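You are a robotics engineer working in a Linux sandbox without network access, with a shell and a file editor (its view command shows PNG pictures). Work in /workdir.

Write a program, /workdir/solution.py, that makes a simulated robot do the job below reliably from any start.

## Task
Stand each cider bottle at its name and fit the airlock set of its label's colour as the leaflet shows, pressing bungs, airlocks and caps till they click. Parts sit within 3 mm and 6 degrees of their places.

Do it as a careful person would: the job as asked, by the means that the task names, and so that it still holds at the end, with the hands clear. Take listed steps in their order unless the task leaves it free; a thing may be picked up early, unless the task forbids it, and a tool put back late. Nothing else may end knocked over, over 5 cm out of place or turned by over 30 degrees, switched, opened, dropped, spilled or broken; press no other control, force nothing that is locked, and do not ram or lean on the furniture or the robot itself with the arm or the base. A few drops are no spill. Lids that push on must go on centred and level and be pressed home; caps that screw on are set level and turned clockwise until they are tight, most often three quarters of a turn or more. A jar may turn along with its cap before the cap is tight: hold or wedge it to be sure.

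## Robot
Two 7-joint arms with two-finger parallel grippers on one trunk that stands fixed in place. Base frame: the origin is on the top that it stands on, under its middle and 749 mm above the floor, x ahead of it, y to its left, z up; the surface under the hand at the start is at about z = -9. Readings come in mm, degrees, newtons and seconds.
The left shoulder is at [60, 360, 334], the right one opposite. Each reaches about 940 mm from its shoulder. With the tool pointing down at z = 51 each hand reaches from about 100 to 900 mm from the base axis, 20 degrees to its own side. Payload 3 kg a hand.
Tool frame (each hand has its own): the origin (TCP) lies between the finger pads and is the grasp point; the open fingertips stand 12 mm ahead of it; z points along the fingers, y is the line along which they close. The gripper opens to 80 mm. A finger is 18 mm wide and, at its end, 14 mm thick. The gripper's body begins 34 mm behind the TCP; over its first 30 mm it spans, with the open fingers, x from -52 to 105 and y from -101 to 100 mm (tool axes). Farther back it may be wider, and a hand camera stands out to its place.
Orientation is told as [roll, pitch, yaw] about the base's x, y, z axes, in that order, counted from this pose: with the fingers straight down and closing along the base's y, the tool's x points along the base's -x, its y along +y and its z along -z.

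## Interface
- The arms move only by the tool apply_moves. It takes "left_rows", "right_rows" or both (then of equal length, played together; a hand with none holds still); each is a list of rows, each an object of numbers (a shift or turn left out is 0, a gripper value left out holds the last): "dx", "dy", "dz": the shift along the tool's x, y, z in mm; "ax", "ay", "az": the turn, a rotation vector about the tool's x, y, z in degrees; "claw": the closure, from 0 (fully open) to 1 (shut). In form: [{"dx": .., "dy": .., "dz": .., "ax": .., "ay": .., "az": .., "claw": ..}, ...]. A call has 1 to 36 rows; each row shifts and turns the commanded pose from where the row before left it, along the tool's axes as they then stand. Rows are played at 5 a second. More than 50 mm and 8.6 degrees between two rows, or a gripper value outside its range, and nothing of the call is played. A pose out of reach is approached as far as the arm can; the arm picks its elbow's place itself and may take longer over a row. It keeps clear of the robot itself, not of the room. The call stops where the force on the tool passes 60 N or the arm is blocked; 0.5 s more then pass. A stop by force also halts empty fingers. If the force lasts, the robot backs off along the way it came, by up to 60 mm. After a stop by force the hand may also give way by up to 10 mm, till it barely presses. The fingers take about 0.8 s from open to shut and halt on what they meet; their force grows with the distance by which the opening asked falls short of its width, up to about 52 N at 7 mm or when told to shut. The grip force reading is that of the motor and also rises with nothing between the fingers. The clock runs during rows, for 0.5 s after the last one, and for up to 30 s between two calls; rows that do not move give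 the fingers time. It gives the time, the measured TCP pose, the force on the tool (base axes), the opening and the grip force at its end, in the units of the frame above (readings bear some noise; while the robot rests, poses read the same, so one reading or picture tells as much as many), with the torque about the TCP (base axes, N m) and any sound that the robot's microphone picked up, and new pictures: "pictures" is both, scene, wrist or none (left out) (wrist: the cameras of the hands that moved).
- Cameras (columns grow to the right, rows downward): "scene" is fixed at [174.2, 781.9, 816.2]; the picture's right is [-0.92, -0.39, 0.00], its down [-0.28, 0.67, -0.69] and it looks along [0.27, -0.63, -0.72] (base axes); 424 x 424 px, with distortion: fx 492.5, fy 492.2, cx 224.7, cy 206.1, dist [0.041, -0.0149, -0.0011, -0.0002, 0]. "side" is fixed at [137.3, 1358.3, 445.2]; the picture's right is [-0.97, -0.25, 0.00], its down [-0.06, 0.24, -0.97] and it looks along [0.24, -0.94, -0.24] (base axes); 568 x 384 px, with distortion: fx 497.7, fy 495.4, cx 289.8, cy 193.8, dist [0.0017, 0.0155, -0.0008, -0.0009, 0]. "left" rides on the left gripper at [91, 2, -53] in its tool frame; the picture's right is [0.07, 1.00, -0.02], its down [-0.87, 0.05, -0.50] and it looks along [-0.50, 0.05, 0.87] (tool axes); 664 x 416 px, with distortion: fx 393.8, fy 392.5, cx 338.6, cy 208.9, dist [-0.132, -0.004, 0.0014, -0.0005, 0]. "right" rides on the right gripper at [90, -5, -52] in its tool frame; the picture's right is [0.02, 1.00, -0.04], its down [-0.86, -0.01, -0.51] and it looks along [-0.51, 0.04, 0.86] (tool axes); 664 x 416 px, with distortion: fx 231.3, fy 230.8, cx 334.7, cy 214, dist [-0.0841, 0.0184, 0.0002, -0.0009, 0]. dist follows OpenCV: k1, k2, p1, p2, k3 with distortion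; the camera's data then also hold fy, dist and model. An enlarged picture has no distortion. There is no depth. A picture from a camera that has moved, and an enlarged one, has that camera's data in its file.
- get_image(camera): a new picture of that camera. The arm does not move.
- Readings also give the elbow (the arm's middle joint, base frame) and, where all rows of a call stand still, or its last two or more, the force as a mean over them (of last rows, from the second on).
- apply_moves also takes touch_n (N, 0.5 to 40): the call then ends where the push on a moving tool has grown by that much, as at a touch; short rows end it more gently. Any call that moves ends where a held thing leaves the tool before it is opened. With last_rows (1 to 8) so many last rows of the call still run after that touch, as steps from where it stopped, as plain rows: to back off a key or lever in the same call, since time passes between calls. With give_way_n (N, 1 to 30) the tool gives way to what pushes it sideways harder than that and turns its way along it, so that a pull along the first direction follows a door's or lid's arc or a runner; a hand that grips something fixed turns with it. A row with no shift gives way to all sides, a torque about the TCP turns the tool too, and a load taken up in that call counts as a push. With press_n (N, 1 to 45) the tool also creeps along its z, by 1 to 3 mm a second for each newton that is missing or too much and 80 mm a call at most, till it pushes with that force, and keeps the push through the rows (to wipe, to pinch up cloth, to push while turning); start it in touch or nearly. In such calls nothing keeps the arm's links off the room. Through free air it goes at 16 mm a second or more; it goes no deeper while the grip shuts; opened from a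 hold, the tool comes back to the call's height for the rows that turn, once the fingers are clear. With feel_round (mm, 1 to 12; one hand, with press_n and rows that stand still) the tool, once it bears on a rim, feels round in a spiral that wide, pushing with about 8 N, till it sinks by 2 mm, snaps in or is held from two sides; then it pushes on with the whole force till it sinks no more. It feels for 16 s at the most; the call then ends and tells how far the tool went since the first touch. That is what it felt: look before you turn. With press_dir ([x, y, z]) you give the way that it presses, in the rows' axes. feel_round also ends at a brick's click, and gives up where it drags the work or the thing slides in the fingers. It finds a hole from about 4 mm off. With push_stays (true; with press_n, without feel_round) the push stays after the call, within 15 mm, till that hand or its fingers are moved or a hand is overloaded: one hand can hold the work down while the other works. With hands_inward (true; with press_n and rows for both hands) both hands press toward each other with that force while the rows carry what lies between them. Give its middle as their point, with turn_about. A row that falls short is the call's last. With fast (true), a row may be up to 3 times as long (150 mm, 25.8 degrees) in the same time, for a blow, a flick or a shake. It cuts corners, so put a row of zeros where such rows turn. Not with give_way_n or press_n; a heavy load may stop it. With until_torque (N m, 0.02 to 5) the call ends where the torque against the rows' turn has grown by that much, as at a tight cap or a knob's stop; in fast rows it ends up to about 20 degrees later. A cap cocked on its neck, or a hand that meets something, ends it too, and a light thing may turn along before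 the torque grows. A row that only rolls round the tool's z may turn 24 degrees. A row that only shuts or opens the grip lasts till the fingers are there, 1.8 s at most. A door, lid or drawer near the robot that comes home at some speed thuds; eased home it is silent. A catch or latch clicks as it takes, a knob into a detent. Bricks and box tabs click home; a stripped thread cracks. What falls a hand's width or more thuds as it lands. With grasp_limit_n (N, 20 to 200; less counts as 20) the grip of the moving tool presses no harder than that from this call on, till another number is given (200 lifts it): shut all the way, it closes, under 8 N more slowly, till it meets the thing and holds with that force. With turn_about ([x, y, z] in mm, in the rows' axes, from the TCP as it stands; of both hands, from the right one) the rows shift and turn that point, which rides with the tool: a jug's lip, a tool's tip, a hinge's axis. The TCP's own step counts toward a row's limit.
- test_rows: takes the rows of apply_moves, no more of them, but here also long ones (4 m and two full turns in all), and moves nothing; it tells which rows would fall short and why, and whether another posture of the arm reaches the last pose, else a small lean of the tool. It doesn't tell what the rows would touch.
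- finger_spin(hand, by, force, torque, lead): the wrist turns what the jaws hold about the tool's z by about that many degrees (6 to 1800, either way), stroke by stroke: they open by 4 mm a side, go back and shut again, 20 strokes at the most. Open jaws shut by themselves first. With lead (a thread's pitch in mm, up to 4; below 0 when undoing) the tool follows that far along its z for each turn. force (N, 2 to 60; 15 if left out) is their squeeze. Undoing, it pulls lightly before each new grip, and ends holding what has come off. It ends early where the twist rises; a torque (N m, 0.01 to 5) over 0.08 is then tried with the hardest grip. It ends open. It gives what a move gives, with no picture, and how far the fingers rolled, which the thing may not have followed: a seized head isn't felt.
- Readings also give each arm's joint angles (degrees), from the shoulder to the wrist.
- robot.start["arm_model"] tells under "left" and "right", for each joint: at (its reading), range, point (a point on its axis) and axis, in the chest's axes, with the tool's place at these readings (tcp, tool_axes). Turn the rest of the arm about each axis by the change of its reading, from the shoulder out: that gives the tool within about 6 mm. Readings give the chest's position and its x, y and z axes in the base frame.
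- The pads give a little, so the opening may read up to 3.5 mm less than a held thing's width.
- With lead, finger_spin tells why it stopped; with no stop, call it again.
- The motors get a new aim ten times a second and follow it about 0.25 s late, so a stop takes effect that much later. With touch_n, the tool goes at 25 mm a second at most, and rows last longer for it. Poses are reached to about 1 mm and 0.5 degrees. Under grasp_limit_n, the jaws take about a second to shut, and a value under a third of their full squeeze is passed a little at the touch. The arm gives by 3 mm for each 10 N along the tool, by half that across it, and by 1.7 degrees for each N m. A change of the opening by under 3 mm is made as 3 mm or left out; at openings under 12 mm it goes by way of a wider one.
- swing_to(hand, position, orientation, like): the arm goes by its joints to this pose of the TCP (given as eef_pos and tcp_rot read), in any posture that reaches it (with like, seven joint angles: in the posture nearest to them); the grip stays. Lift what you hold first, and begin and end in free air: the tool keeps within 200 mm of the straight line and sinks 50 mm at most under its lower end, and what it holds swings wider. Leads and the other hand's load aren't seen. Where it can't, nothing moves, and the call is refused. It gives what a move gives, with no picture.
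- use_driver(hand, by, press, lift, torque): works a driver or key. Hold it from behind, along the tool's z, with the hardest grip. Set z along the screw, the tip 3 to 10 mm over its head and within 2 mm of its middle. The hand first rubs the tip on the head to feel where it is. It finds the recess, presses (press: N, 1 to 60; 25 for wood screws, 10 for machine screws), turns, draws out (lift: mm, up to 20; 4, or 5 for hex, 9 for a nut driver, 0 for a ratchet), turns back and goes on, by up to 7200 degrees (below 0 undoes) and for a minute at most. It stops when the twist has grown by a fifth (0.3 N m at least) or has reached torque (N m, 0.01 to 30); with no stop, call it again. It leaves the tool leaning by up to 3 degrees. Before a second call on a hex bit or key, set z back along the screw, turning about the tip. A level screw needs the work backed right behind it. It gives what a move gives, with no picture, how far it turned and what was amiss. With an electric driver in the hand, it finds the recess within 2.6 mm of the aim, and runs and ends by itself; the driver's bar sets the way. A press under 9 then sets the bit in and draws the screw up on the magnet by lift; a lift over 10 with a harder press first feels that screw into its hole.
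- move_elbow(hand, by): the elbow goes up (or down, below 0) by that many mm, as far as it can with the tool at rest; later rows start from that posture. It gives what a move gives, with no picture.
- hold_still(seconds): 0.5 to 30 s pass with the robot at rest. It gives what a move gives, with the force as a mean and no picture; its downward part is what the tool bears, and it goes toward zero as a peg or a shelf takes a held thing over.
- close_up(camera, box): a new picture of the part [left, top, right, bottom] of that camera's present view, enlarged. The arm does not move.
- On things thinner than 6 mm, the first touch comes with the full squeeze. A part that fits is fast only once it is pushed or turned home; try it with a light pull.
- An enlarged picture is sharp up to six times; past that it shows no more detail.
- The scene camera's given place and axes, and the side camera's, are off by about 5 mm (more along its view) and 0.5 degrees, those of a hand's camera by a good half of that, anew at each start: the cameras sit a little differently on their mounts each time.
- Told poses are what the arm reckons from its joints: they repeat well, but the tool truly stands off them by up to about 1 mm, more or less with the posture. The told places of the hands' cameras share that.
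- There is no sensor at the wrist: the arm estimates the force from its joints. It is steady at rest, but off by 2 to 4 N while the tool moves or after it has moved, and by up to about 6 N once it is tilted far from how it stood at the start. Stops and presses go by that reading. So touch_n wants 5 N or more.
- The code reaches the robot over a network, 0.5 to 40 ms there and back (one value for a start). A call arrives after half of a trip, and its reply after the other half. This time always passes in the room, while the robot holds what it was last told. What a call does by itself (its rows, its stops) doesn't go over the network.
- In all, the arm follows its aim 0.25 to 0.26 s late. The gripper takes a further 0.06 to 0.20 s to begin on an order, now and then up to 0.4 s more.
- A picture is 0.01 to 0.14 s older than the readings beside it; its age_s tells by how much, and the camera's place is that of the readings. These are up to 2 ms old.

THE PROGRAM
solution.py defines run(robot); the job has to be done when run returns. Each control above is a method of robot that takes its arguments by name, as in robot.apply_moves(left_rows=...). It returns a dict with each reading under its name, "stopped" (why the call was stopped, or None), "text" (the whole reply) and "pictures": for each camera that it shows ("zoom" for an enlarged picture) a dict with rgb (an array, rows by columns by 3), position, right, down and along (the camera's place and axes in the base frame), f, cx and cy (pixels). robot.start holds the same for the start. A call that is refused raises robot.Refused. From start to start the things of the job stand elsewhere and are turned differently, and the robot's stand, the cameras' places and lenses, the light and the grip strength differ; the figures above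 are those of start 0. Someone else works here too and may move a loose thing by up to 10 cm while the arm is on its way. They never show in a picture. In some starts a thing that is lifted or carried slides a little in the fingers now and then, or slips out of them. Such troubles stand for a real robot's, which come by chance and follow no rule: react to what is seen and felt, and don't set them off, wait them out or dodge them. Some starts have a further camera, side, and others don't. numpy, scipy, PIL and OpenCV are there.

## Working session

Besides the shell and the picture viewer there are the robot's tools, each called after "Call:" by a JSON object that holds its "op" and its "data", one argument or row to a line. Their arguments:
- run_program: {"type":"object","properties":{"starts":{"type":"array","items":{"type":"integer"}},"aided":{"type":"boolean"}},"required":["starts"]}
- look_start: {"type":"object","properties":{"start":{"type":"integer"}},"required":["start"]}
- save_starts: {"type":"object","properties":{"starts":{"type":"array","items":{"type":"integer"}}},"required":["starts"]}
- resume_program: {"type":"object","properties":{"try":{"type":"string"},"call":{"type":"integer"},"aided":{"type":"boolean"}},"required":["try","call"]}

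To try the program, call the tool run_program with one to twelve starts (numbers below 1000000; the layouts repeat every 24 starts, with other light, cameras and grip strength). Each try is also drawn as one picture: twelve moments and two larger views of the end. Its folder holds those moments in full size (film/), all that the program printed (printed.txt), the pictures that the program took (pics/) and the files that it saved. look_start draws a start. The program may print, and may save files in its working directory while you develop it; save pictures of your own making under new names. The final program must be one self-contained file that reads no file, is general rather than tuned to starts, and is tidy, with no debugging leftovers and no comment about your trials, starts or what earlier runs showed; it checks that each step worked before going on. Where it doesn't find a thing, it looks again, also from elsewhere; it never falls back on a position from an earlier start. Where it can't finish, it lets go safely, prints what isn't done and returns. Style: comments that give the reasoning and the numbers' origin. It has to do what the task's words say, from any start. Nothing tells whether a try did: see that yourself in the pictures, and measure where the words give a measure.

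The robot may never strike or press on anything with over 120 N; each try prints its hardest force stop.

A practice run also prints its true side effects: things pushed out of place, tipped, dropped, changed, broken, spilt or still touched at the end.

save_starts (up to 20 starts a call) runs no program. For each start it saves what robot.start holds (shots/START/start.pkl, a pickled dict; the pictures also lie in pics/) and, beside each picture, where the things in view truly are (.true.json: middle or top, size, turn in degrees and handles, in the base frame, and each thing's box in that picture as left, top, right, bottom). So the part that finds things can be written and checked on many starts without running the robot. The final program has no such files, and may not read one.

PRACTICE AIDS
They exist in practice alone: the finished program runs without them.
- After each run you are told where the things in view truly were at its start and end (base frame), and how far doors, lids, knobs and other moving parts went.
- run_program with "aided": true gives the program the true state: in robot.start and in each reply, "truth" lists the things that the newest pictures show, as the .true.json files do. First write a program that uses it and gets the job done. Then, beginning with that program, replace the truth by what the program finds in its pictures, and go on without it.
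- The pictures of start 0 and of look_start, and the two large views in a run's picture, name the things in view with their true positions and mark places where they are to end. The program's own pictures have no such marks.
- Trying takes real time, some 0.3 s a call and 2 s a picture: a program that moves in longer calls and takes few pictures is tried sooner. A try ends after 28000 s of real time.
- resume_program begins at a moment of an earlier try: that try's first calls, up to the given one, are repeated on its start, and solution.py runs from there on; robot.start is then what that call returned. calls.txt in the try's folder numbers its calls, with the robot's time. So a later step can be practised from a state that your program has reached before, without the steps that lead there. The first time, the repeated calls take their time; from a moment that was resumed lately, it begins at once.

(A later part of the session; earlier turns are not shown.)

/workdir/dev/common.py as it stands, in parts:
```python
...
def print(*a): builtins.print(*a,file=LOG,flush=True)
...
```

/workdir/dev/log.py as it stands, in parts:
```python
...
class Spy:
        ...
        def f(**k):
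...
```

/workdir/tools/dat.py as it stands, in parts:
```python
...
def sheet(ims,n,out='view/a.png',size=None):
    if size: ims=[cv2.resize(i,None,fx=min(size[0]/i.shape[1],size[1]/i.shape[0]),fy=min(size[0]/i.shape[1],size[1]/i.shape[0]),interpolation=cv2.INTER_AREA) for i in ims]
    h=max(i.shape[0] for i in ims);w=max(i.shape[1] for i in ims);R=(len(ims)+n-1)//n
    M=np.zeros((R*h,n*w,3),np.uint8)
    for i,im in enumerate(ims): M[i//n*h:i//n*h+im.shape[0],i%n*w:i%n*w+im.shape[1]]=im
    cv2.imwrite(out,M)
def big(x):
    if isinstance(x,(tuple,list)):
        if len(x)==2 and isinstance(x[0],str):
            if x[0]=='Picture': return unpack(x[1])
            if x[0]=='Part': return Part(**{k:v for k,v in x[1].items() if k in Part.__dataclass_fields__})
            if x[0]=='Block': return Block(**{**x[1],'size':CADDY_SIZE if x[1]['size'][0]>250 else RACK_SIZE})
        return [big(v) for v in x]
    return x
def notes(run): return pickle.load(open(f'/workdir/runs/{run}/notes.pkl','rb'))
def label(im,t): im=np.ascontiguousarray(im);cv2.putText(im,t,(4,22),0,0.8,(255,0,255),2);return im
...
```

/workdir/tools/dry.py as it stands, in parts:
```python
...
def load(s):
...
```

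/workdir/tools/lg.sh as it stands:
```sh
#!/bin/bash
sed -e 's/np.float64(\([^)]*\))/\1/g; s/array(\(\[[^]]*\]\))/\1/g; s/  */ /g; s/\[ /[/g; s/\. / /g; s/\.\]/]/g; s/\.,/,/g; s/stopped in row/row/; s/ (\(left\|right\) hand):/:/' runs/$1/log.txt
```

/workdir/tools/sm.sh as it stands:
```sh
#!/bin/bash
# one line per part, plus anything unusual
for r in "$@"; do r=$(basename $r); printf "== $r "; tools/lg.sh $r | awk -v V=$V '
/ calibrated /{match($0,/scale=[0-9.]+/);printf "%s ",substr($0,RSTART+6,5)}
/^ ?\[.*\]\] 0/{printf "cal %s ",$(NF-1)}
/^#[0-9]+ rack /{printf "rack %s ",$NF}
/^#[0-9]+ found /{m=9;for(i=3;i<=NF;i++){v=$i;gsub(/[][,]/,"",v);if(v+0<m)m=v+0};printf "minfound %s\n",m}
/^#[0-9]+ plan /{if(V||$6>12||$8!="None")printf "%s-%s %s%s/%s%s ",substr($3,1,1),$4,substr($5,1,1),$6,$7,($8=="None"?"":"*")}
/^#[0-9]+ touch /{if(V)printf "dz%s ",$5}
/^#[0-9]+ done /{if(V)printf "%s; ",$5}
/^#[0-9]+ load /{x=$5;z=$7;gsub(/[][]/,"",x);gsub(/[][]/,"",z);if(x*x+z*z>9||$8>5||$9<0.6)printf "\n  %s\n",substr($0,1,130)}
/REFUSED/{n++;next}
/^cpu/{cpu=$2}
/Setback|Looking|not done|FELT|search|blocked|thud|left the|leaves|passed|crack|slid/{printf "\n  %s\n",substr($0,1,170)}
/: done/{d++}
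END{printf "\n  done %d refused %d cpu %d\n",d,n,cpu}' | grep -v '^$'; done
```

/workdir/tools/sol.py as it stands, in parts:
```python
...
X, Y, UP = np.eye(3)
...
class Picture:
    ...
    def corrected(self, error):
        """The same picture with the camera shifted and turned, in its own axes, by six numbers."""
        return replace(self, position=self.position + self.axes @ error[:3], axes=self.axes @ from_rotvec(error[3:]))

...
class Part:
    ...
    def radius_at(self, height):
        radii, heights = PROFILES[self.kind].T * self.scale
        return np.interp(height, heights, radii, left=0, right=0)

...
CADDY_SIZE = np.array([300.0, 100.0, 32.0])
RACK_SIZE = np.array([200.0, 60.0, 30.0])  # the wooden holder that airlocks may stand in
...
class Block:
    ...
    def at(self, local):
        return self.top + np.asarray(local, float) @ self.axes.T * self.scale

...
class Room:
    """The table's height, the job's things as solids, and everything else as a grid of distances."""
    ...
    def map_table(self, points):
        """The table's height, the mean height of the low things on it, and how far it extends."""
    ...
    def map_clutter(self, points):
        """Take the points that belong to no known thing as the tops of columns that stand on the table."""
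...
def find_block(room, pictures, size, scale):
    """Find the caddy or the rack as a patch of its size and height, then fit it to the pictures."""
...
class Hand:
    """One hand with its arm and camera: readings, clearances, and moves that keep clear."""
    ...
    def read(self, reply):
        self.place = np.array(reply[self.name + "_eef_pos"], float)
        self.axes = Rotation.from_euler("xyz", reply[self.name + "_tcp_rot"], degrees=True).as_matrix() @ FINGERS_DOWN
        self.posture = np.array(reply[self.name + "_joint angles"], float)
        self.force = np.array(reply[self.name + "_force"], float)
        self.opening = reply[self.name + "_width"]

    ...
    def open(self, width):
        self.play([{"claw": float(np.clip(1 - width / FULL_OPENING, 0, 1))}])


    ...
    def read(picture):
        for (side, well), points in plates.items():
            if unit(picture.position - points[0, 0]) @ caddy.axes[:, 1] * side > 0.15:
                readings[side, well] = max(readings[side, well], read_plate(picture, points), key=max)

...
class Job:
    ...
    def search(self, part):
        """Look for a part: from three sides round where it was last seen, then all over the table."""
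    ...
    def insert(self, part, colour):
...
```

```bash
cd /workdir; tools/sm.sh runs/020_* | uniq -c | sed 's/^ *1 //' | cut -c1-190
```

```text
== 020_start0 0.988 cal 0.99 rack 1.0 minfound 0.68
  #14 load yellow bottle [0.6 -0.1 -1 ] 0.1 0.94 | err [-1.5 -1 0.8] prior [-1.4 -0.1 0.1] tilt -0
  #21 load green bottle [0.4 -0.1 -0 ] 0.1 0.71 | err [1.2 -0 0.3] prior [0.8 -0.1 0.4] tilt -0
   200 apply l 278.5 [512.7 474.1 184.1] F [-0.2 -0.4 -1.2] w 0.0 row 5: the held thing left the tool 
  Setback with the red bottle: the red bottle is not in the fingers.
  #28 search red bottle [0.6117012980348395] [504.7 482.7 65.3] [0 0 1] 
  Setback with the yellow airlock: no hand can get at the yellow airlock and bring it to its place.
r-airlock r14.3/-62 
  #62 load red airlock [-3.7 0.7 2.1] 0.8 0.67 | err [-3.6 0.5 -6.1] prior [-3.3 -0.2 -1.8] tilt -0
      2   Setback with the red airlock: the red bung is not seen where it was.
  #67 search caddy [-0.7 0.8 0 ] 0.79 
      9   Setback with the yellow airlock: no hand can get at the yellow airlock and bring it to its place.
  #91 load green cap [-0.1 -0.1 0 ] 0.0 1.0 | err [-0.7 0.3 0.2] prior [-0.5 0.3 0.2] tilt -0
  Pear: not done: airlock, bell, cap.
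  done 2 refused 0 cpu 55
== 020_start1 0.979 cal 0.99 rack 1.0 minfound 0.5
  #22 load red bottle [0.5 0.4 -1 ] 0.0 0.76 | err [0.4 -0.1 0.1] prior [0 0.9 -0.5] tilt -0
  #29 load yellow bung [0.3 0.5 -1 ] 0.1 0.88 | err [0.5 -0.8 0.1] prior [0.4 -0.3 -1 ] tilt 1
  Setback with the yellow airlock: no hand can get at the yellow airlock and bring it to its place.
  Setback with the green airlock: no hand can get at the green airlock and bring it to its place.
  Setback with the yellow airlock: no hand can get at the yellow airlock and bring it to its place.
  Setback with the green airlock: no hand can get at the green airlock and bring it to its place.
  Setback with the yellow airlock: no hand can get at the yellow airlock and bring it to its place.
  Setback with the green airlock: no hand can get at the green airlock and bring it to its place.
  Setback with the yellow airlock: no hand can get at the yellow airlock and bring it to its place.
  Setback with the green airlock: no hand can get at the green airlock and bring it to its place.
  Setback with the yellow airlock: no hand can get at the yellow airlock and bring it to its place.
  Setback with the green airlock: no hand can get at the green airlock and bring it to its place.
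  Setback with the yellow airlock: no hand can get at the yellow airlock and bring it to its place.
  Setback with the green airlock: no hand can get at the green airlock and bring it to its place.
  Setback with the yellow airlock: no hand can get at the yellow airlock and bring it to its place.
  Setback with the green airlock: no hand can get at the green airlock and bring it to its place.
  Setback with the yellow airlock: no hand can get at the yellow airlock and bring it to its place.
  Setback with the green airlock: no hand can get at the green airlock and bring it to its place.
  Setback with the yellow airlock: no hand can get at the yellow airlock and bring it to its place.
  Setback with the green airlock: no hand can get at the green airlock and bring it to its place.
  Setback with the yellow airlock: no hand can get at the yellow airlock and bring it to its place.
  Setback with the green airlock: no hand can get at the green airlock and bring it to its place.
  Apple: not done: airlock, bell, cap.
  Pear: not done: airlock, bell, cap.
  done 1 refused 4 cpu 52
== 020_start12 0.945 cal 0.99 rack 0.97 minfound 0.29
  #5 search yellow airlock [0.32359232217155504] [491.9 -397.4 44.7] [0 0 1] 
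g-bung r13.6/-49 
     10   Setback with the red airlock: no hand can get at the red airlock and bring it to its place.
  #60 load white bell [0.2 0.3 1 ] 0.1 0.98 | err [0.2 0.1 -0.2] prior [-0.2 0.1 0.8] tilt 1
  Cherry: not done: airlock, bell, cap.
  done 2 refused 1 cpu 51
== 020_start19 0.984 cal 0.99 rack 0.97 minfound 0.18
  #5 search yellow airlock [0.3560751821190784] [476.7 -17.7 43.3] [0 0 1] 
y-bung l13.2/-49 
  #73 load white bell [0.9 0.2 -1 ] 2.9 0.99 | err [0.7 -0.4 0.7] prior [-0.2 -0.1 -0.3] tilt -0
  Setback with the white bell: the white bell is not where it was.
  #80 search white bell [0.7081904623496434] [124 -175 10.4] [0 0 1] 
  Setback with the green cap: the hand met something on its way down to the green cap.
  #98 search green cap [0.969487181516426] [117.2 -241.4 -0.4] [0 0 1] 
  done 3 refused 3 cpu 52
== 020_start2 0.973 cal 0.99 rack 0.98 minfound 0.59
   198 apply r 248.8 [400.9 213.4 176.8] F [-0.6 0.6 -0.6] w 0.0 row 4: the held thing left the tool 
  Setback with the red bottle: the red bottle is not in the fingers.
  #28 search red bottle [0.6465923655563741] [399.4 209.2 71.8] [0 0 1] 
r-airlock l12.6/62 
   420 swing l 532.9 [350.3 -249.1 68.4] F [-1.6 -0.8 0.2] w 8.1 stopped: the held thing left the tool 
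  Setback with the red airlock: the red airlock is not in the fingers.
  #70 search red airlock [0.8296574731499776] [363 -325.9 14.8] [-0.8 -0.6 0 ] 
r-airlock l11.7/90* g-airlock r13.6/-60* 
  Setback with the red cap: the hand met something on its way down to the red cap.
  #126 search red cap [0.9764754639958841] [91.5 -226.9 4.6] [0 0 1] 
  done 3 refused 7 cpu 56
== 020_start23 0.976 cal 0.99 rack 0.38 minfound 0.57
   319 apply r 410.8 [308.5 41.6 158.1] F [-1 -0.4 0.3] w 25.6 row 1: the force on the tool passed its limit at 78 N (the readings are from after the stop) 
  #54 load green airlock [-0 0.4 1 ] 1.2 0.84 | err [-1.5 0.4 0.1] prior [-0.8 0.7 0.8] tilt -0
  #60 load red airlock [-0.6 0.7 1 ] 0.4 0.76 | err [-1.8 -0.7 -0.2] prior [-0.4 -0.5 -0.2] tilt 1
y-airlock r13.0/75* 
  Setback with the yellow airlock: the yellow airlock is not where it was.
  #69 search yellow airlock [0.40521677835182307] [494.6 -153.1 5.9] [0.2 1 0 ] 
y-airlock l11.0/-60* 
  Setback with the yellow airlock: the yellow airlock is not where it was.
  #72 search yellow airlock [0.41685157928326455] [495.6 -152.2 5.9] [0.3 1 0 ] 
y-airlock r12.7/62 
  Setback with the yellow airlock: the yellow airlock is not where it was.
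  #75 search yellow airlock [0.420349829653113] [494.6 -151.3 5.9] [0.3 1 0 ] 
y-airlock l12.7/62 
  Setback with the yellow airlock: the yellow airlock is not where it was.
  #78 search yellow airlock [0.3666727004020401] [499.1 -159.2 5.9] [1 -0.1 0 ] 
y-airlock l11.1/-60* 
  Setback with the yellow airlock: the yellow airlock is not where it was.
  #81 search yellow airlock [0.41456759869019427] [492.2 -154.3 5.9] [-0.1 1 0 ] 
y-airlock r11.1/-75* 
  Setback with the yellow airlock: the yellow airlock is not where it was.
  #84 search yellow airlock [0.5955972830539528] [549.9 -70 5.9] [-0.8 0.5 0 ] 
      4   Setback with the yellow airlock: no hand can get at the yellow airlock and bring it to its place.
  Pear: not done: airlock, bell, cap.
  done 2 refused 0 cpu 65
== 020_start5 0.974 cal 0.99 rack 0.98 minfound 0.22
  #5 search yellow airlock [0.4787150533165235] [542.1 -88.6 41.2] [0 0 1] 
  #9 load yellow bottle [0.8 0.3 -1 ] 1.1 0.82 | err [0.9 0 0.5] prior [-0.4 -0.4 0.3] tilt -0
  Setback with the green bottle: there is no clear way for the arm.
  #16 load green bottle [0.6 0.2 -1 ] 0.1 0.73 | err [-0.4 -0.8 -0.2] prior [-0.4 0.3 -0.6] tilt -0
   274 apply l 343.5 [160 182.8 161.7] F [-2.5 1.6 5 ] w 25.5 row 1: the force on the tool passed its limit at 61 N (the readings are from after the stop) 
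g-airlock r10.6/-75* 
  Setback with the green airlock: the green airlock is not where it was.
  #68 search green airlock [0.8083342400927219] [461.9 -465.4 8.2] [-0.7 -0.7 0 ] 
g-airlock r12.7/43 
   433 swing r 538.8 [446.7 -486.2 60.7] F [-2.1 -0.4 -0.5] w 0.0 stopped: the held thing left the tool 
  Setback with the green airlock: the green airlock is not in the fingers.
  #71 search green airlock [0.7428626462009268] [453.5 -527 8.2] [-0.7 -0.7 0 ] 
  #119 load red cap [0.5 0.5 -1 ] 0.2 0.82 | err [1 -0.5 0.3] prior [0.2 0.1 -0.5] tilt -0
  done 3 refused 0 cpu 57
== 020_start6 0.935 cal 0.99 rack 0.96 minfound 0.35
  #5 search green airlock [0.4419331326798483] [362.2 -303.6 46.6] [0 0 1] 
   170 swing r 211.8 [235.5 320.4 203.6] F [0.8 -2.8 1.7] w 0.0 stopped: the held thing left the tool 
  Setback with the green bottle: the green bottle is not in the fingers.
  #16 search green bottle [] [233.7 321.6 135.8] [0 0 1] 
  #17 search green bottle [] [233.7 321.6 135.8] [0 0 1] 
  #18 search green bottle [] [233.7 321.6 135.8] [0 0 1] 
  #19 search green bottle [] [233.7 321.6 135.8] [0 0 1] 
  #20 search green bottle [] [233.7 321.6 135.8] [0 0 1] 
  #21 search green bottle [0.41617553722800815] [207.5 423.1 69.7] [0 0 1] 
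  Setback with the green bottle: the green bottle is not where it was.
  #24 search green bottle [] [207.5 423.1 69.7] [0 0 1] 
  #25 search green bottle [] [207.5 423.1 69.7] [0 0 1] 
  #26 search green bottle [] [207.5 423.1 69.7] [0 0 1] 
  #27 search green bottle [] [207.5 423.1 69.7] [0 0 1] 
  #28 search green bottle [] [207.5 423.1 69.7] [0 0 1] 
  #29 search green bottle [0.42448620353163524] [201.6 431.9 69.7] [0 0 1] 
  Setback with the green bottle: the green bottle is not where it was.
  #32 search green bottle [] [201.6 431.9 69.7] [0 0 1] 
  #33 search green bottle [] [201.6 431.9 69.7] [0 0 1] 
  #34 search green bottle [] [201.6 431.9 69.7] [0 0 1] 
  #35 search green bottle [] [201.6 431.9 69.7] [0 0 1] 
  #36 search green bottle [] [201.6 431.9 69.7] [0 0 1] 
  #37 search green bottle [0.4234593872983343] [201.6 431.9 69.7] [0 0 1] 
  Setback with the green bottle: the green bottle is not where it was.
  #40 search green bottle [] [201.6 431.9 69.7] [0 0 1] 
  #41 search green bottle [] [201.6 431.9 69.7] [0 0 1] 
  #42 search green bottle [] [201.6 431.9 69.7] [0 0 1] 
  #43 search green bottle [] [201.6 431.9 69.7] [0 0 1] 
  #44 search green bottle [] [201.6 431.9 69.7] [0 0 1] 
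  #45 search green bottle [0.3965280248072125] [201.6 431.9 69.7] [0 0 1] 
  Setback with the green bottle: the green bottle is not where it was.
  #48 search green bottle [] [201.6 431.9 69.7] [0 0 1] 
  #49 search green bottle [] [201.6 431.9 69.7] [0 0 1] 
  #50 search green bottle [] [201.6 431.9 69.7] [0 0 1] 
  #51 search green bottle [] [201.6 431.9 69.7] [0 0 1] 
  #52 search green bottle [] [201.6 431.9 69.7] [0 0 1] 
  #53 search green bottle [0.41172527473650494] [201.6 431.9 69.7] [0 0 1] 
  Setback with the green bottle: the green bottle is not where it was.
  #56 search green bottle [] [201.6 431.9 69.7] [0 0 1] 
  #57 search green bottle [] [201.6 431.9 69.7] [0 0 1] 
  #58 search green bottle [] [201.6 431.9 69.7] [0 0 1] 
  #59 search green bottle [] [201.6 431.9 69.7] [0 0 1] 
  #60 search green bottle [] [201.6 431.9 69.7] [0 0 1] 
  #61 search green bottle [0.41430858620392436] [201.6 431.9 69.7] [0 0 1] 
  Setback with the green bottle: the green bottle is not where it was.
  #64 search green bottle [] [201.6 431.9 69.7] [0 0 1] 
  #65 search green bottle [] [201.6 431.9 69.7] [0 0 1] 
  #66 search green bottle [] [201.6 431.9 69.7] [0 0 1] 
  #67 search green bottle [] [201.6 431.9 69.7] [0 0 1] 
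  #68 search green bottle [] [201.6 431.9 69.7] [0 0 1] 
  #69 search green bottle [0.4174309863320281] [201.6 431.9 69.7] [0 0 1] 
  Setback with the green bottle: the green bottle is not where it was.
  #72 search green bottle [] [201.6 431.9 69.7] [0 0 1] 
  #73 search green bottle [] [201.6 431.9 69.7] [0 0 1] 
  #74 search green bottle [] [201.6 431.9 69.7] [0 0 1] 
  #75 search green bottle [] [201.6 431.9 69.7] [0 0 1] 
  #76 search green bottle [] [201.6 431.9 69.7] [0 0 1] 
  #77 search green bottle [0.39308993614366106] [201.6 431.9 69.7] [0 0 1] 
  Setback with the green bottle: the green bottle is not in the fingers.
  #80 search green bottle [] [198.4 428.5 119.9] [0 0 1] 
  #81 search green bottle [] [198.4 428.5 119.9] [0 0 1] 
  #82 search green bottle [] [198.4 428.5 119.9] [0 0 1] 
  #83 search green bottle [] [198.4 428.5 119.9] [0 0 1] 
  #84 search green bottle [] [198.4 428.5 119.9] [0 0 1] 
  #85 search green bottle [0.41078401013002624] [201.6 431.9 69.7] [0 0 1] 
  Setback with the green bottle: the green bottle is not where it was.
y-airlock r12.9/75* 
  Apple: not done: bottle, bung, airlock, bell, cap.
  done 2 refused 0 cpu 61
== 020_start7 0.925 rack 1.0 minfound 0.7
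y-airlock l14.7/90* y-airlock r12.7/62 
  done 3 refused 0 cpu 52
== 020_start9 0.953 cal 0.99 rack 0.95 minfound 0.34
  #5 search red airlock [0.4605257913148702] [362.4 -211.3 41.4] [0 0 1] 
  Setback with the red cap: the hand met something on its way down to the red cap.
  #104 search red cap [0.9710328107179105] [33 -207.7 -0.9] [0 0 1] 
  Setback with the red cap: the hand met something on its way down to the red cap.
  #107 search red cap [0.9759192893470373] [33 -207.7 -0.9] [0 0 1] 
r-cap l12.7/20 
  Setback with the red cap: the hand met something on its way down to the red cap.
  #110 search red cap [0.970820662770884] [32.8 -208 -0.9] [0 0 1] 
r-cap r13.9/-43 
  Setback with the red cap: the red airlock is not seen where it was.
  #115 load red cap [-0.1 0.3 -0 ] 0.5 0.97 | err [-0.5 0.7 0.1] prior [-0.7 0.5 0.1] tilt 1
  Setback with the red cap: the red airlock is not seen where it was.
  #118 search caddy [-0 0 0.1] 0.62 
  done 3 refused 11 cpu 65
```

```bash
cd /workdir && tools/lg.sh 020_start23 | grep -B7 -A5 "passed its" | cut -c1-150; echo; tools/lg.sh 020_start5 | grep -B7 -A4 "passed its" | cut -c1-150; for r in 9 2 19; do tools/lg.sh 020_start$r | grep -B1 "met something" | grep apply| cut -c1-190; done
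```

```text
 313 apply r 406.4 [307.1 39.7 159.8] F [-0.3 0.3 -0.4] w 25.6 row 8: TOUCH 
#48 touch [0.1 0.4 1.9] 
 314 apply r 407.1 [307.8 40.6 159.9] F [-1 -1 7] w 25.6 
 315 apply r 407.9 [307.9 40.6 159.8] F [-2.5 -1.7 12.9] w 25.6 
 316 apply r 408.6 [308 41 159.8] F [-3.3 -2.7 20.1] w 25.6 
 317 apply r 409.3 [308.4 41.9 159.7] F [-4.1 -4 26 ] w 25.6 
 318 apply r 410.0 [308.5 42.2 159.4] F [-3.8 -5.8 32.9] w 25.6 
 319 apply r 410.8 [308.5 41.6 158.1] F [-1 -0.4 0.3] w 25.6 row 1: the force on the tool passed its limit at 78 N (the readings are from after the st
 320 apply r 411.5 [308.8 42.1 158 ] F [-1.2 -2.2 9.2] w 25.6 
 321 apply r 412.2 [308.9 42.5 157.7] F [-1.8 -3.1 18.9] w 25.6 
 322 apply r 412.9 [308.9 42.4 157.6] F [-2.3 -4.2 23.8] w 25.6 
 323 apply r 413.6 [309 42.7 157.6] F [-3.5 -5.7 31.2] w 25.6 
 324 apply r 414.4 [309.2 43 157.6] F [-4.9 -8.1 39 ] w 25.6 

 268 apply l 338.2 [158.9 185.6 164.1] F [-1.5 -0.3 0.4] w 25.4 row 9: TOUCH 
#40 touch [0 -0.6 1.6] 
 269 apply l 338.9 [159 185.4 164 ] F [-2.4 2.5 12 ] w 25.4 
 270 apply l 339.6 [159.3 184.4 164 ] F [-3.6 3.7 23.5] w 25.4 
 271 apply l 340.9 [159.4 184.1 162.8] F [-2.2 4.3 27.1] w 25.5 
 272 apply l 341.6 [159.8 183.9 161.7] F [-3.2 2.9 34.3] w 25.4 
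 273 apply l 342.3 [160.1 183.5 161.7] F [-5.3 5 45.3] w 25.4 
 274 apply l 343.5 [160 182.8 161.7] F [-2.5 1.6 5 ] w 25.5 row 1: the force on the tool passed its limit at 61 N (the readings are from after the sto
 275 apply l 344.2 [160.1 182.1 161.9] F [-2.8 2.6 15 ] w 25.5 
 276 apply l 344.9 [160.4 181.6 161.9] F [-3.9 3.6 25.8] w 25.5 
 277 apply l 345.8 [161.2 181.2 161.9] F [-4.6 5.1 40.9] w 25.5 
 278 apply l 346.5 [161.5 180.3 161.9] F [-5.2 6.3 49.5] w 25.5 
 480 apply l 656.4 [38.7 -206.6 61.5] F [-2.1 0.8 -2 ] w 48.2 
 500 apply l 691.1 [39.1 -207.7 54.1] F [-0.4 -0.5 -2 ] w 48.2 
 522 apply l 727.8 [38.5 -208 61.2] F [0.2 1.1 -4.2] w 48.2 
 631 apply l 825.3 [93.1 -226.6 49.6] F [0 0.1 -1 ] w 49.5 
 444 apply l 605.0 [121 -239.7 60.4] F [1.5 1.8 1.7] w 50.0 
```

```bash
cd /workdir && cat > tools/re.py.tmp <<'EOF'
EOF
rm tools/re.py.tmp; cat > tools/recon.py <<'EOF'
import sys;sys.path.insert(0,'/workdir/tools')
from dat import *
class Rb: pass
def recon(run):
    N=notes(run);r=Rb();r.start=pickle.load(open('shots/0/start.pkl','rb'))
    d={t:(x,tr) for t,x,tr in N[::-1]}
    points,views=big(d['survey'][0]);points=points.astype(float);caddy,errors,near=big(d['calibrated'][0])
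    room=Room();room.map_table(points);room.caddy=caddy;room.table=caddy.at(-CADDY_SIZE*UP)[2]
    views=[p.corrected(errors[n]) for n,p in views]
    room.rack,ag=find_block(room,views,RACK_SIZE,caddy.scale)
    room.parts=big(d['found'][0]);room.map_clutter(points)
    L=Hand('left',r,room);R=Hand('right',r,room);L.other=R;R.other=L;L.posture=L.parked;R.posture=R.parked
    return room,L,R,views,N
def plot(room,k=0.7):
    H=int(900*k);W=int(1500*k);im=np.full((H,W,3),230,np.uint8);f=lambda p:(int((750-p[1])*k),int((850-p[0])*k))
    h=(room.clutter==0).sum(2)*10
    for i,j in zip(*np.nonzero(h)):
        p=room.LOW[:2]+np.array([i,j])*10;cv2.rectangle(im,f(p),f(p+10),[int(v) for v in cv2.applyColorMap(np.uint8([[min(255,h[i,j]*.7)]]),cv2.COLORMAP_TURBO)[0,0]],-1)
    for b in(room.caddy,room.rack): cv2.polylines(im,[np.array([f(b.at(b.size*(x,y,0)/2)) for x,y in((1,1),(1,-1),(-1,-1),(-1,1))])],True,(0,60,120),2)
    for y in(360,-360): cv2.circle(im,f((60,y)),int(92*k),(0,0,0),1)
    C={'red':(0,0,255),'green':(0,160,0),'yellow':(0,190,220),'white':(120,120,120)}
    for p in room.parts:
        for t in np.linspace(0.5,p.length-.5,12): cv2.circle(im,f(p.foot+t*p.axis),int(p.radius_at(t)*k),C[p.colour],-1)
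    return im
if __name__=='__main__':
    sheet([label(plot(recon(r)[0],0.5),r) for r in sys.argv[1:]],2)
EOF
python3 tools/recon.py 020_start0 020_start1 020_start12 020_start23
```

```text
(no output)
```

View /workdir/view/a.png

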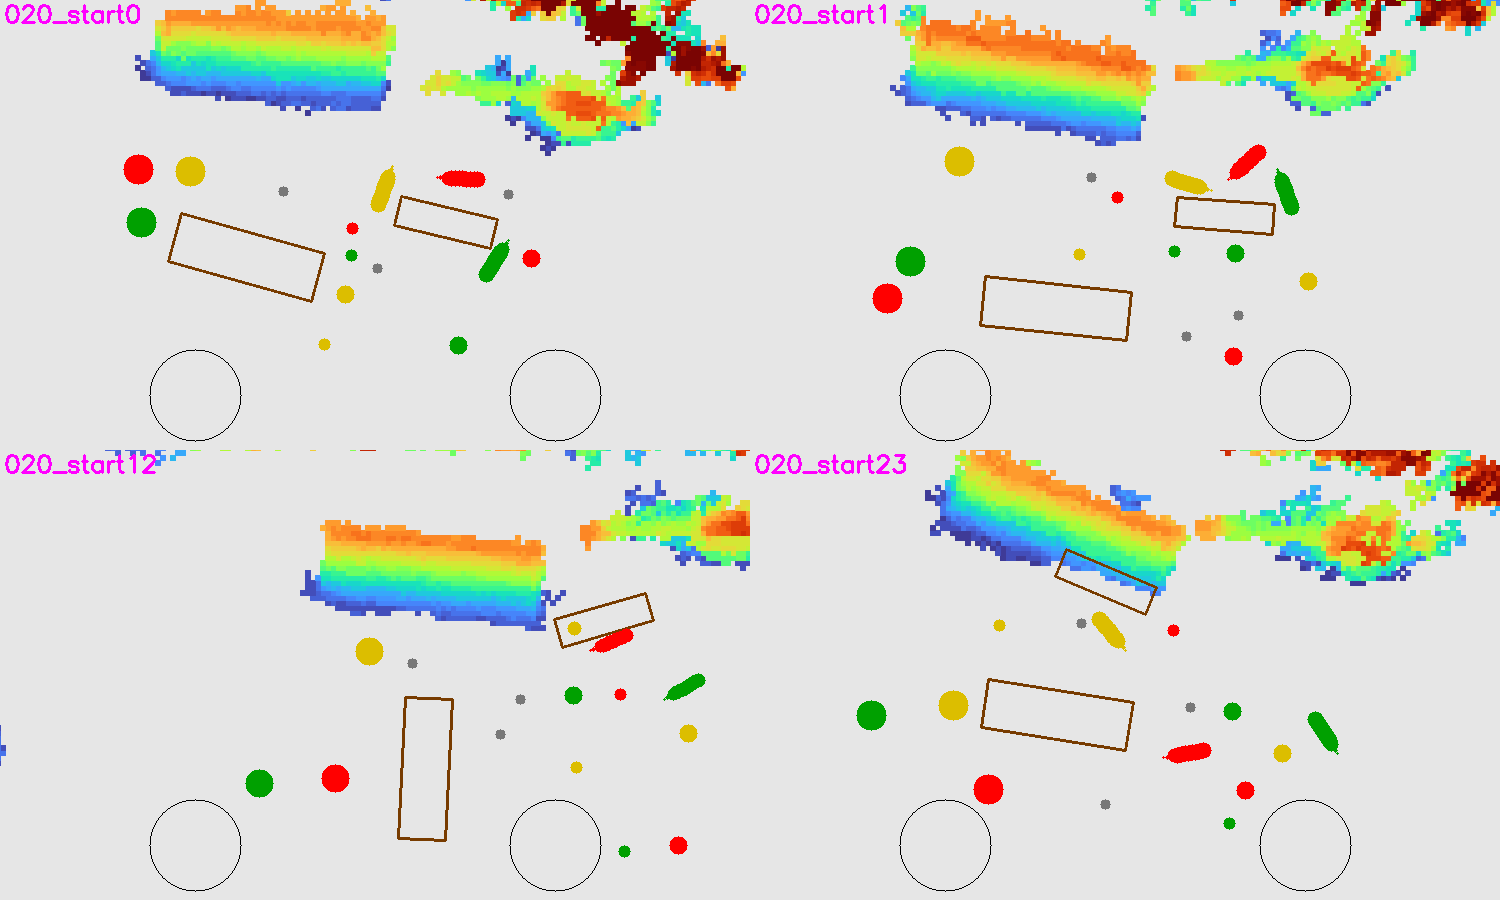

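```bash
cd /workdir && tools/lg.sh 020_start23 | grep -A24 "^ 324 apply" | cut -c1-120; tools/lg.sh 020_start23 | grep -B9 "^#48 touch" | grep -E "plan|load"| cut -c1-130; cat > /tmp/w.py <<'EOF'
import re,glob
for f in sorted(glob.glob('runs/020_*/log.txt')):
    out=[];kind=None;F=0;top=False
    for l in open(f):
        w=l.split()
        if len(w)>3 and w[1]=='plan': kind=w[3];sl=w[6];top=False;mx=0
        if 'top touch' in l: top=True;out.append(f'[{kind} {mx:.0f}]' if kind!='cap' else '');mx=0
        m=re.search(r'F \[(.*?)\]',l)
        if m and kind:
            F=float(m.group(1).split()[2])
            if 'snap' in l: out.append(f'{kind[0]}{"T" if top else ""}{max(mx,F):.0f}')
            mx=max(mx,F)
    print(f[9:-8],' '.join(o for o in out if o))
EOF
python3 /tmp/w.py
```

```text
 324 apply r 414.4 [309.2 43 157.6] F [-4.9 -8.1 39 ] w 25.6 
 325 apply r 415.1 [309.4 43.7 158 ] F [-6.1 -10.1 46.5] w 25.6 
 326 apply r 415.8 [309.7 44.1 158 ] F [-7.1 -12.3 53.9] w 25.6 
 327 apply r 416.9 [308.8 43.1 157.8] F [-1.4 -3.3 19 ] w 25.6 
 328 apply r 417.6 [308.4 42.1 157.7] F [-0.3 -0.1 7.5] w 25.6 
 329 apply r 418.9 [308.3 41.9 157.7] F [0.5 0.6 1.5] w 38.6 
 330 apply r 420.4 [308.1 41.5 206 ] F [0.4 -0.3 -2 ] w 38.6 
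#49 done red bung - 
 331 apply r 423.2 [308.1 41.6 205.5] F [0.4 -0.2 -2 ] w 0.0 
#50 measure red bung [-1.7 1.3 0.1] 0.96 0.99 | err [-1.4 0.8 -1.4] prior [0.3 -0.5 -1.6] tilt 0
 335 apply r 430.2 [304.4 39.9 182.7] F [0.1 -0.7 2 ] w 0.0 
 336 apply r 432.2 [305.7 41.8 170.4] F [-1.9 0.5 0.4] w 0.0 row 7: TOUCH 
#51 top touch [1.1 1 2.1] 
 337 apply r 432.9 [305.3 41.5 170.3] F [-0.9 0 7.3] w 0.0 
 338 apply r 433.6 [305.5 41.8 170.3] F [-3.2 -0.3 13.2] w 0.0 
 339 apply r 434.3 [305.8 42.3 170.2] F [-3 -1.5 20.5] w 0.0 
 340 apply r 435.0 [306.3 42.9 170.3] F [-2.7 -3.9 27.9] w 0.0 
 341 apply r 435.7 [306.4 42.9 170.2] F [-2.4 -5.4 34 ] w 0.0 
 342 apply r 436.4 [306.2 43 169.3] F [-3.4 -8 39.3] w 0.0 snap 
 343 apply r 437.5 [305.9 42.2 169.3] F [-0.1 -0.8 13.8] w 0.0 
 344 apply r 438.2 [305.8 42 169.3] F [0.6 0.2 8.4] w 0.0 
 345 apply r 439.7 [303.9 41.1 215.5] F [1.2 0.4 0 ] w 0.0 
 346 apply r 440.4 [306.7 42.4 219.2] F [-1 -0.3 -2.5] w 0.0 
#52 plan green airlock right 8.1 43 None 
 347 apply r 442.1 [306.5 42.3 218.8] F [-1 -0.1 -2.5] w 43.5 
#46 load red bung [0.6 0.3 -0.7] 0.6 0.96 | err [-0 -0.1 0.3] prior [0.6 -0.3 -0.4] tilt -0
start0 b26 b35 b35 a1 a2 cT36 cT42
start1 b24 b15 b20 a34 cT14
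start12 b32 b41 b36 a18 a18 cT40 cT36
start19 b25 b21 b3 a0 a3 a4 cT14 c4 cT14
start2 [bung 50] bT37 [bung 51] bT40 [bung 52] bT38 [airlock 35] aT44 [airlock 31] aT40 a36 c0 c0 c1
start23 [bung 52] bT36 [bung 54] bT35 [bung 54] bT39 a3 a0 cT22 cT28
start5 [bung 49] bT42 [bung 50] bT39 [bung 52] bT40 [airlock 27] aT38 a31 [airlock 29] aT40 cT25 cT31 cT30
start6 b38 b45 a25 a42 cT37 cT38
start7 b19 b20 b21 a2 a3 a4 cT28 cT38 cT16
start9 b12 b2 b14 a15 a17 a10 cT23 cT38 cT40
```

```bash
cd /workdir && cat > tools/sm.py <<'EOF'
import re,sys,os,numpy as np
def vec(s): return np.array(s.split(),float)
for r in sys.argv[1:]:
    r=os.path.basename(r);out=[];head=r[4:];t=open(f'/workdir/runs/{r}/log.txt').read()
    m=re.search(r'scale=np.float64\(([\d.]{5})[^#]*?\]\] ([\d.]+) (\d+)',t)
    if m: head+=f' s{m[1]} cal{m[2]}/{m[3]}'
    ref=0;done=0;cpu=0
    for l in t.splitlines():
        w=l.split()
        if not w: continue
        tag=w[1] if len(w)>1 and l[0]=='#' else ''
        if tag=='rack': head+=f' rack{w[-1]}'
        elif tag=='found': head+=f' min{min(eval(l[l.index("["):]))}'
        elif tag=='plan' and (float(w[5])>14 or w[7]!='None'): out.append(f'{w[2][0]}-{w[3]} {w[4][0]}{w[5]}/{w[6]}'+'*'*(w[7]!='None'))
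        elif tag in('load','measure'):
            v=re.findall(r'\[(.*?)\]',l);a,b=l.split(']')[1].split()[:2]
            if len(v)==3 and float(b)>.35:
                e,p=vec(v[1]),vec(v[2])
                if np.hypot(*e[:2])>2.3 or abs(e[2])>3 or (tag=='load' and (np.linalg.norm(p)>3.5 or float(a)>5 or float(b)<.55)): out.append(f'{w[0]} {tag[:4]} {w[2][0]}-{w[3]} {a} {b} err{e.round().astype(int)} pr{p.round().astype(int)} t{w[-1]}')
            elif tag=='load' and (np.linalg.norm(vec(v[0]))>3.5 or float(a)>5 or float(b)<.55): out.append(f'{w[0]} load {w[2][0]}-{w[3]} {vec(v[0]).round()} {a} {b}')
        elif tag in('search','examine','FELT','aside'): out.append(w[0]+' '+tag+('-' if '[] ' in l else ' '+re.sub(r'(\.\d\d)\d+',r'\1',' '.join(w[2:]))[:75]))
        elif w[0] in('Setback','Looking'): out.append('!'+l.split(': ',1)[1][:60].replace('the ',''))
        elif 'not done' in l: out.append(l.upper())
        elif l.endswith(': done.'): done+=1
        elif w[0]=='REFUSED': ref+=1
        elif w[0]=='cpu': cpu=float(w[1])
        elif re.search('blocked|thud|left the|passed|crack',l): out.append(re.sub(r'F \[.*?\]','',' '.join(w))[:100].replace('the ',''))
    res=[]
    for o in out:
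        k=re.sub(r'^#\d+ ','',o)
        if any(k==x[0] for x in res[-3:]): [x for x in res[-3:] if x[0]==k][0][2]+=1
        else: res.append([k,o,1])
    print('==',head,f'DONE{done} ref{ref} cpu{cpu:.0f}:',re.sub(r'\s+',' ',' | '.join(o+(f' x{n}' if n>1 else '') for _,o,n in res)).replace('[ ','[')[:int(os.environ.get('W',900))])
EOF
python3 tools/sm.py runs/020_* runs/018_* | grep -oE "^== \S+|#[0-9]+ (load|meas)[^|]*" | tr '\n' ' '; tools/lg.sh 020_start6 | grep -B8 "left the" | cut -c1-130; grep -n "" runs/020_start6/calls.txt | sed -n '170,176p' | cut -c1-100
```

```text
== start0 #61 meas r-airlock 0.31 0.54 err[-3 2 -1] pr[-1 1 0] t0  #62 load r-airlock 0.8 0.67 err[-4 0 -6] pr[-3 0 -2] t-0  #64 load r-airlock 0.0 0.63 err[-3 2 -8] pr[-3 2 -6] t1  #66 load r-airlock 0.1 0.67 err[-7 6 -2] pr[-7 6 -2] t1  #95 meas g-cap 0.96 1.0 err[-1 2 -1] pr[0 1 -1] t0  == start1 == start12 == start19 == start2 #13 meas y-bottle 0.82 0.83 err[1 2 0] pr[0 1 0] t0  #42 meas y-bung 0.93 1.0 err[0 2 -1] pr[-1 0 -1] t0  == start23 #42 meas g-bung 0.97 1.0 err[0 2 -2] pr[0 1 -2] t0  == start5 #42 meas g-bung 0.98 1.0 err[-1 2 -1] pr[0 1 -2] t0  == start6 #79 meas g-bottle 0.49 0.37 err[0 -2 41] pr[3 2 41] t90  == start7 == start9 #56 meas g-bung 0.97 1.0 err[-3 0 0] pr[0 0 -1] t0  == start13 == start3 == start9 #10 meas y-bottle 0.86 0.87 err[-2 1 0] pr[-1 0 0] t0  #61 meas g-bung 0.97 1.0 err[-3 0 0] pr[0 1 -1] t0  #73 meas w-bell 0.97 1.0 err[-3 0 0] pr[-1 -1 0] t0 #13 done yellow bottle home 
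#14 plan green bottle right 7.3 43 None 
 160 apply r 198.3 [269.4 -723.3 464.5] F [1 -2.1 0.8] w 40.0 
#15 measure green bottle [0.3 0.1 0.1] 0.83 0.83 | err [-0.6 -0.7 -0.2] prior [-0.9 -0.8 -0.3] tilt 0
 166 apply r 205.2 [210.8 394 186.5] F [0.2 -1.8 -0.6] w 40.0 
 167 apply r 207.7 [210 393.4 136.7] F [0.4 -2.1 1.2] w 40.0 
 168 apply r 208.6 [210.1 393.5 137.6] F [0.6 -1.6 1.3] w 28.5 
 169 apply r 210.1 [210.4 393.6 187.1] F [0.5 -1.4 -2.2] w 28.5 
 170 swing r 211.8 [235.5 320.4 203.6] F [0.8 -2.8 1.7] w 0.0 stopped: the held thing left the tool 
170:170 211.8 s swing_to
171:171 212.8 s hold_still
172:172 216.2 s swing_to
173:173 218.5 s swing_to
174:174 219.5 s hold_still
175:175 219.5 s close_up
176:176 221.1 s swing_to
```

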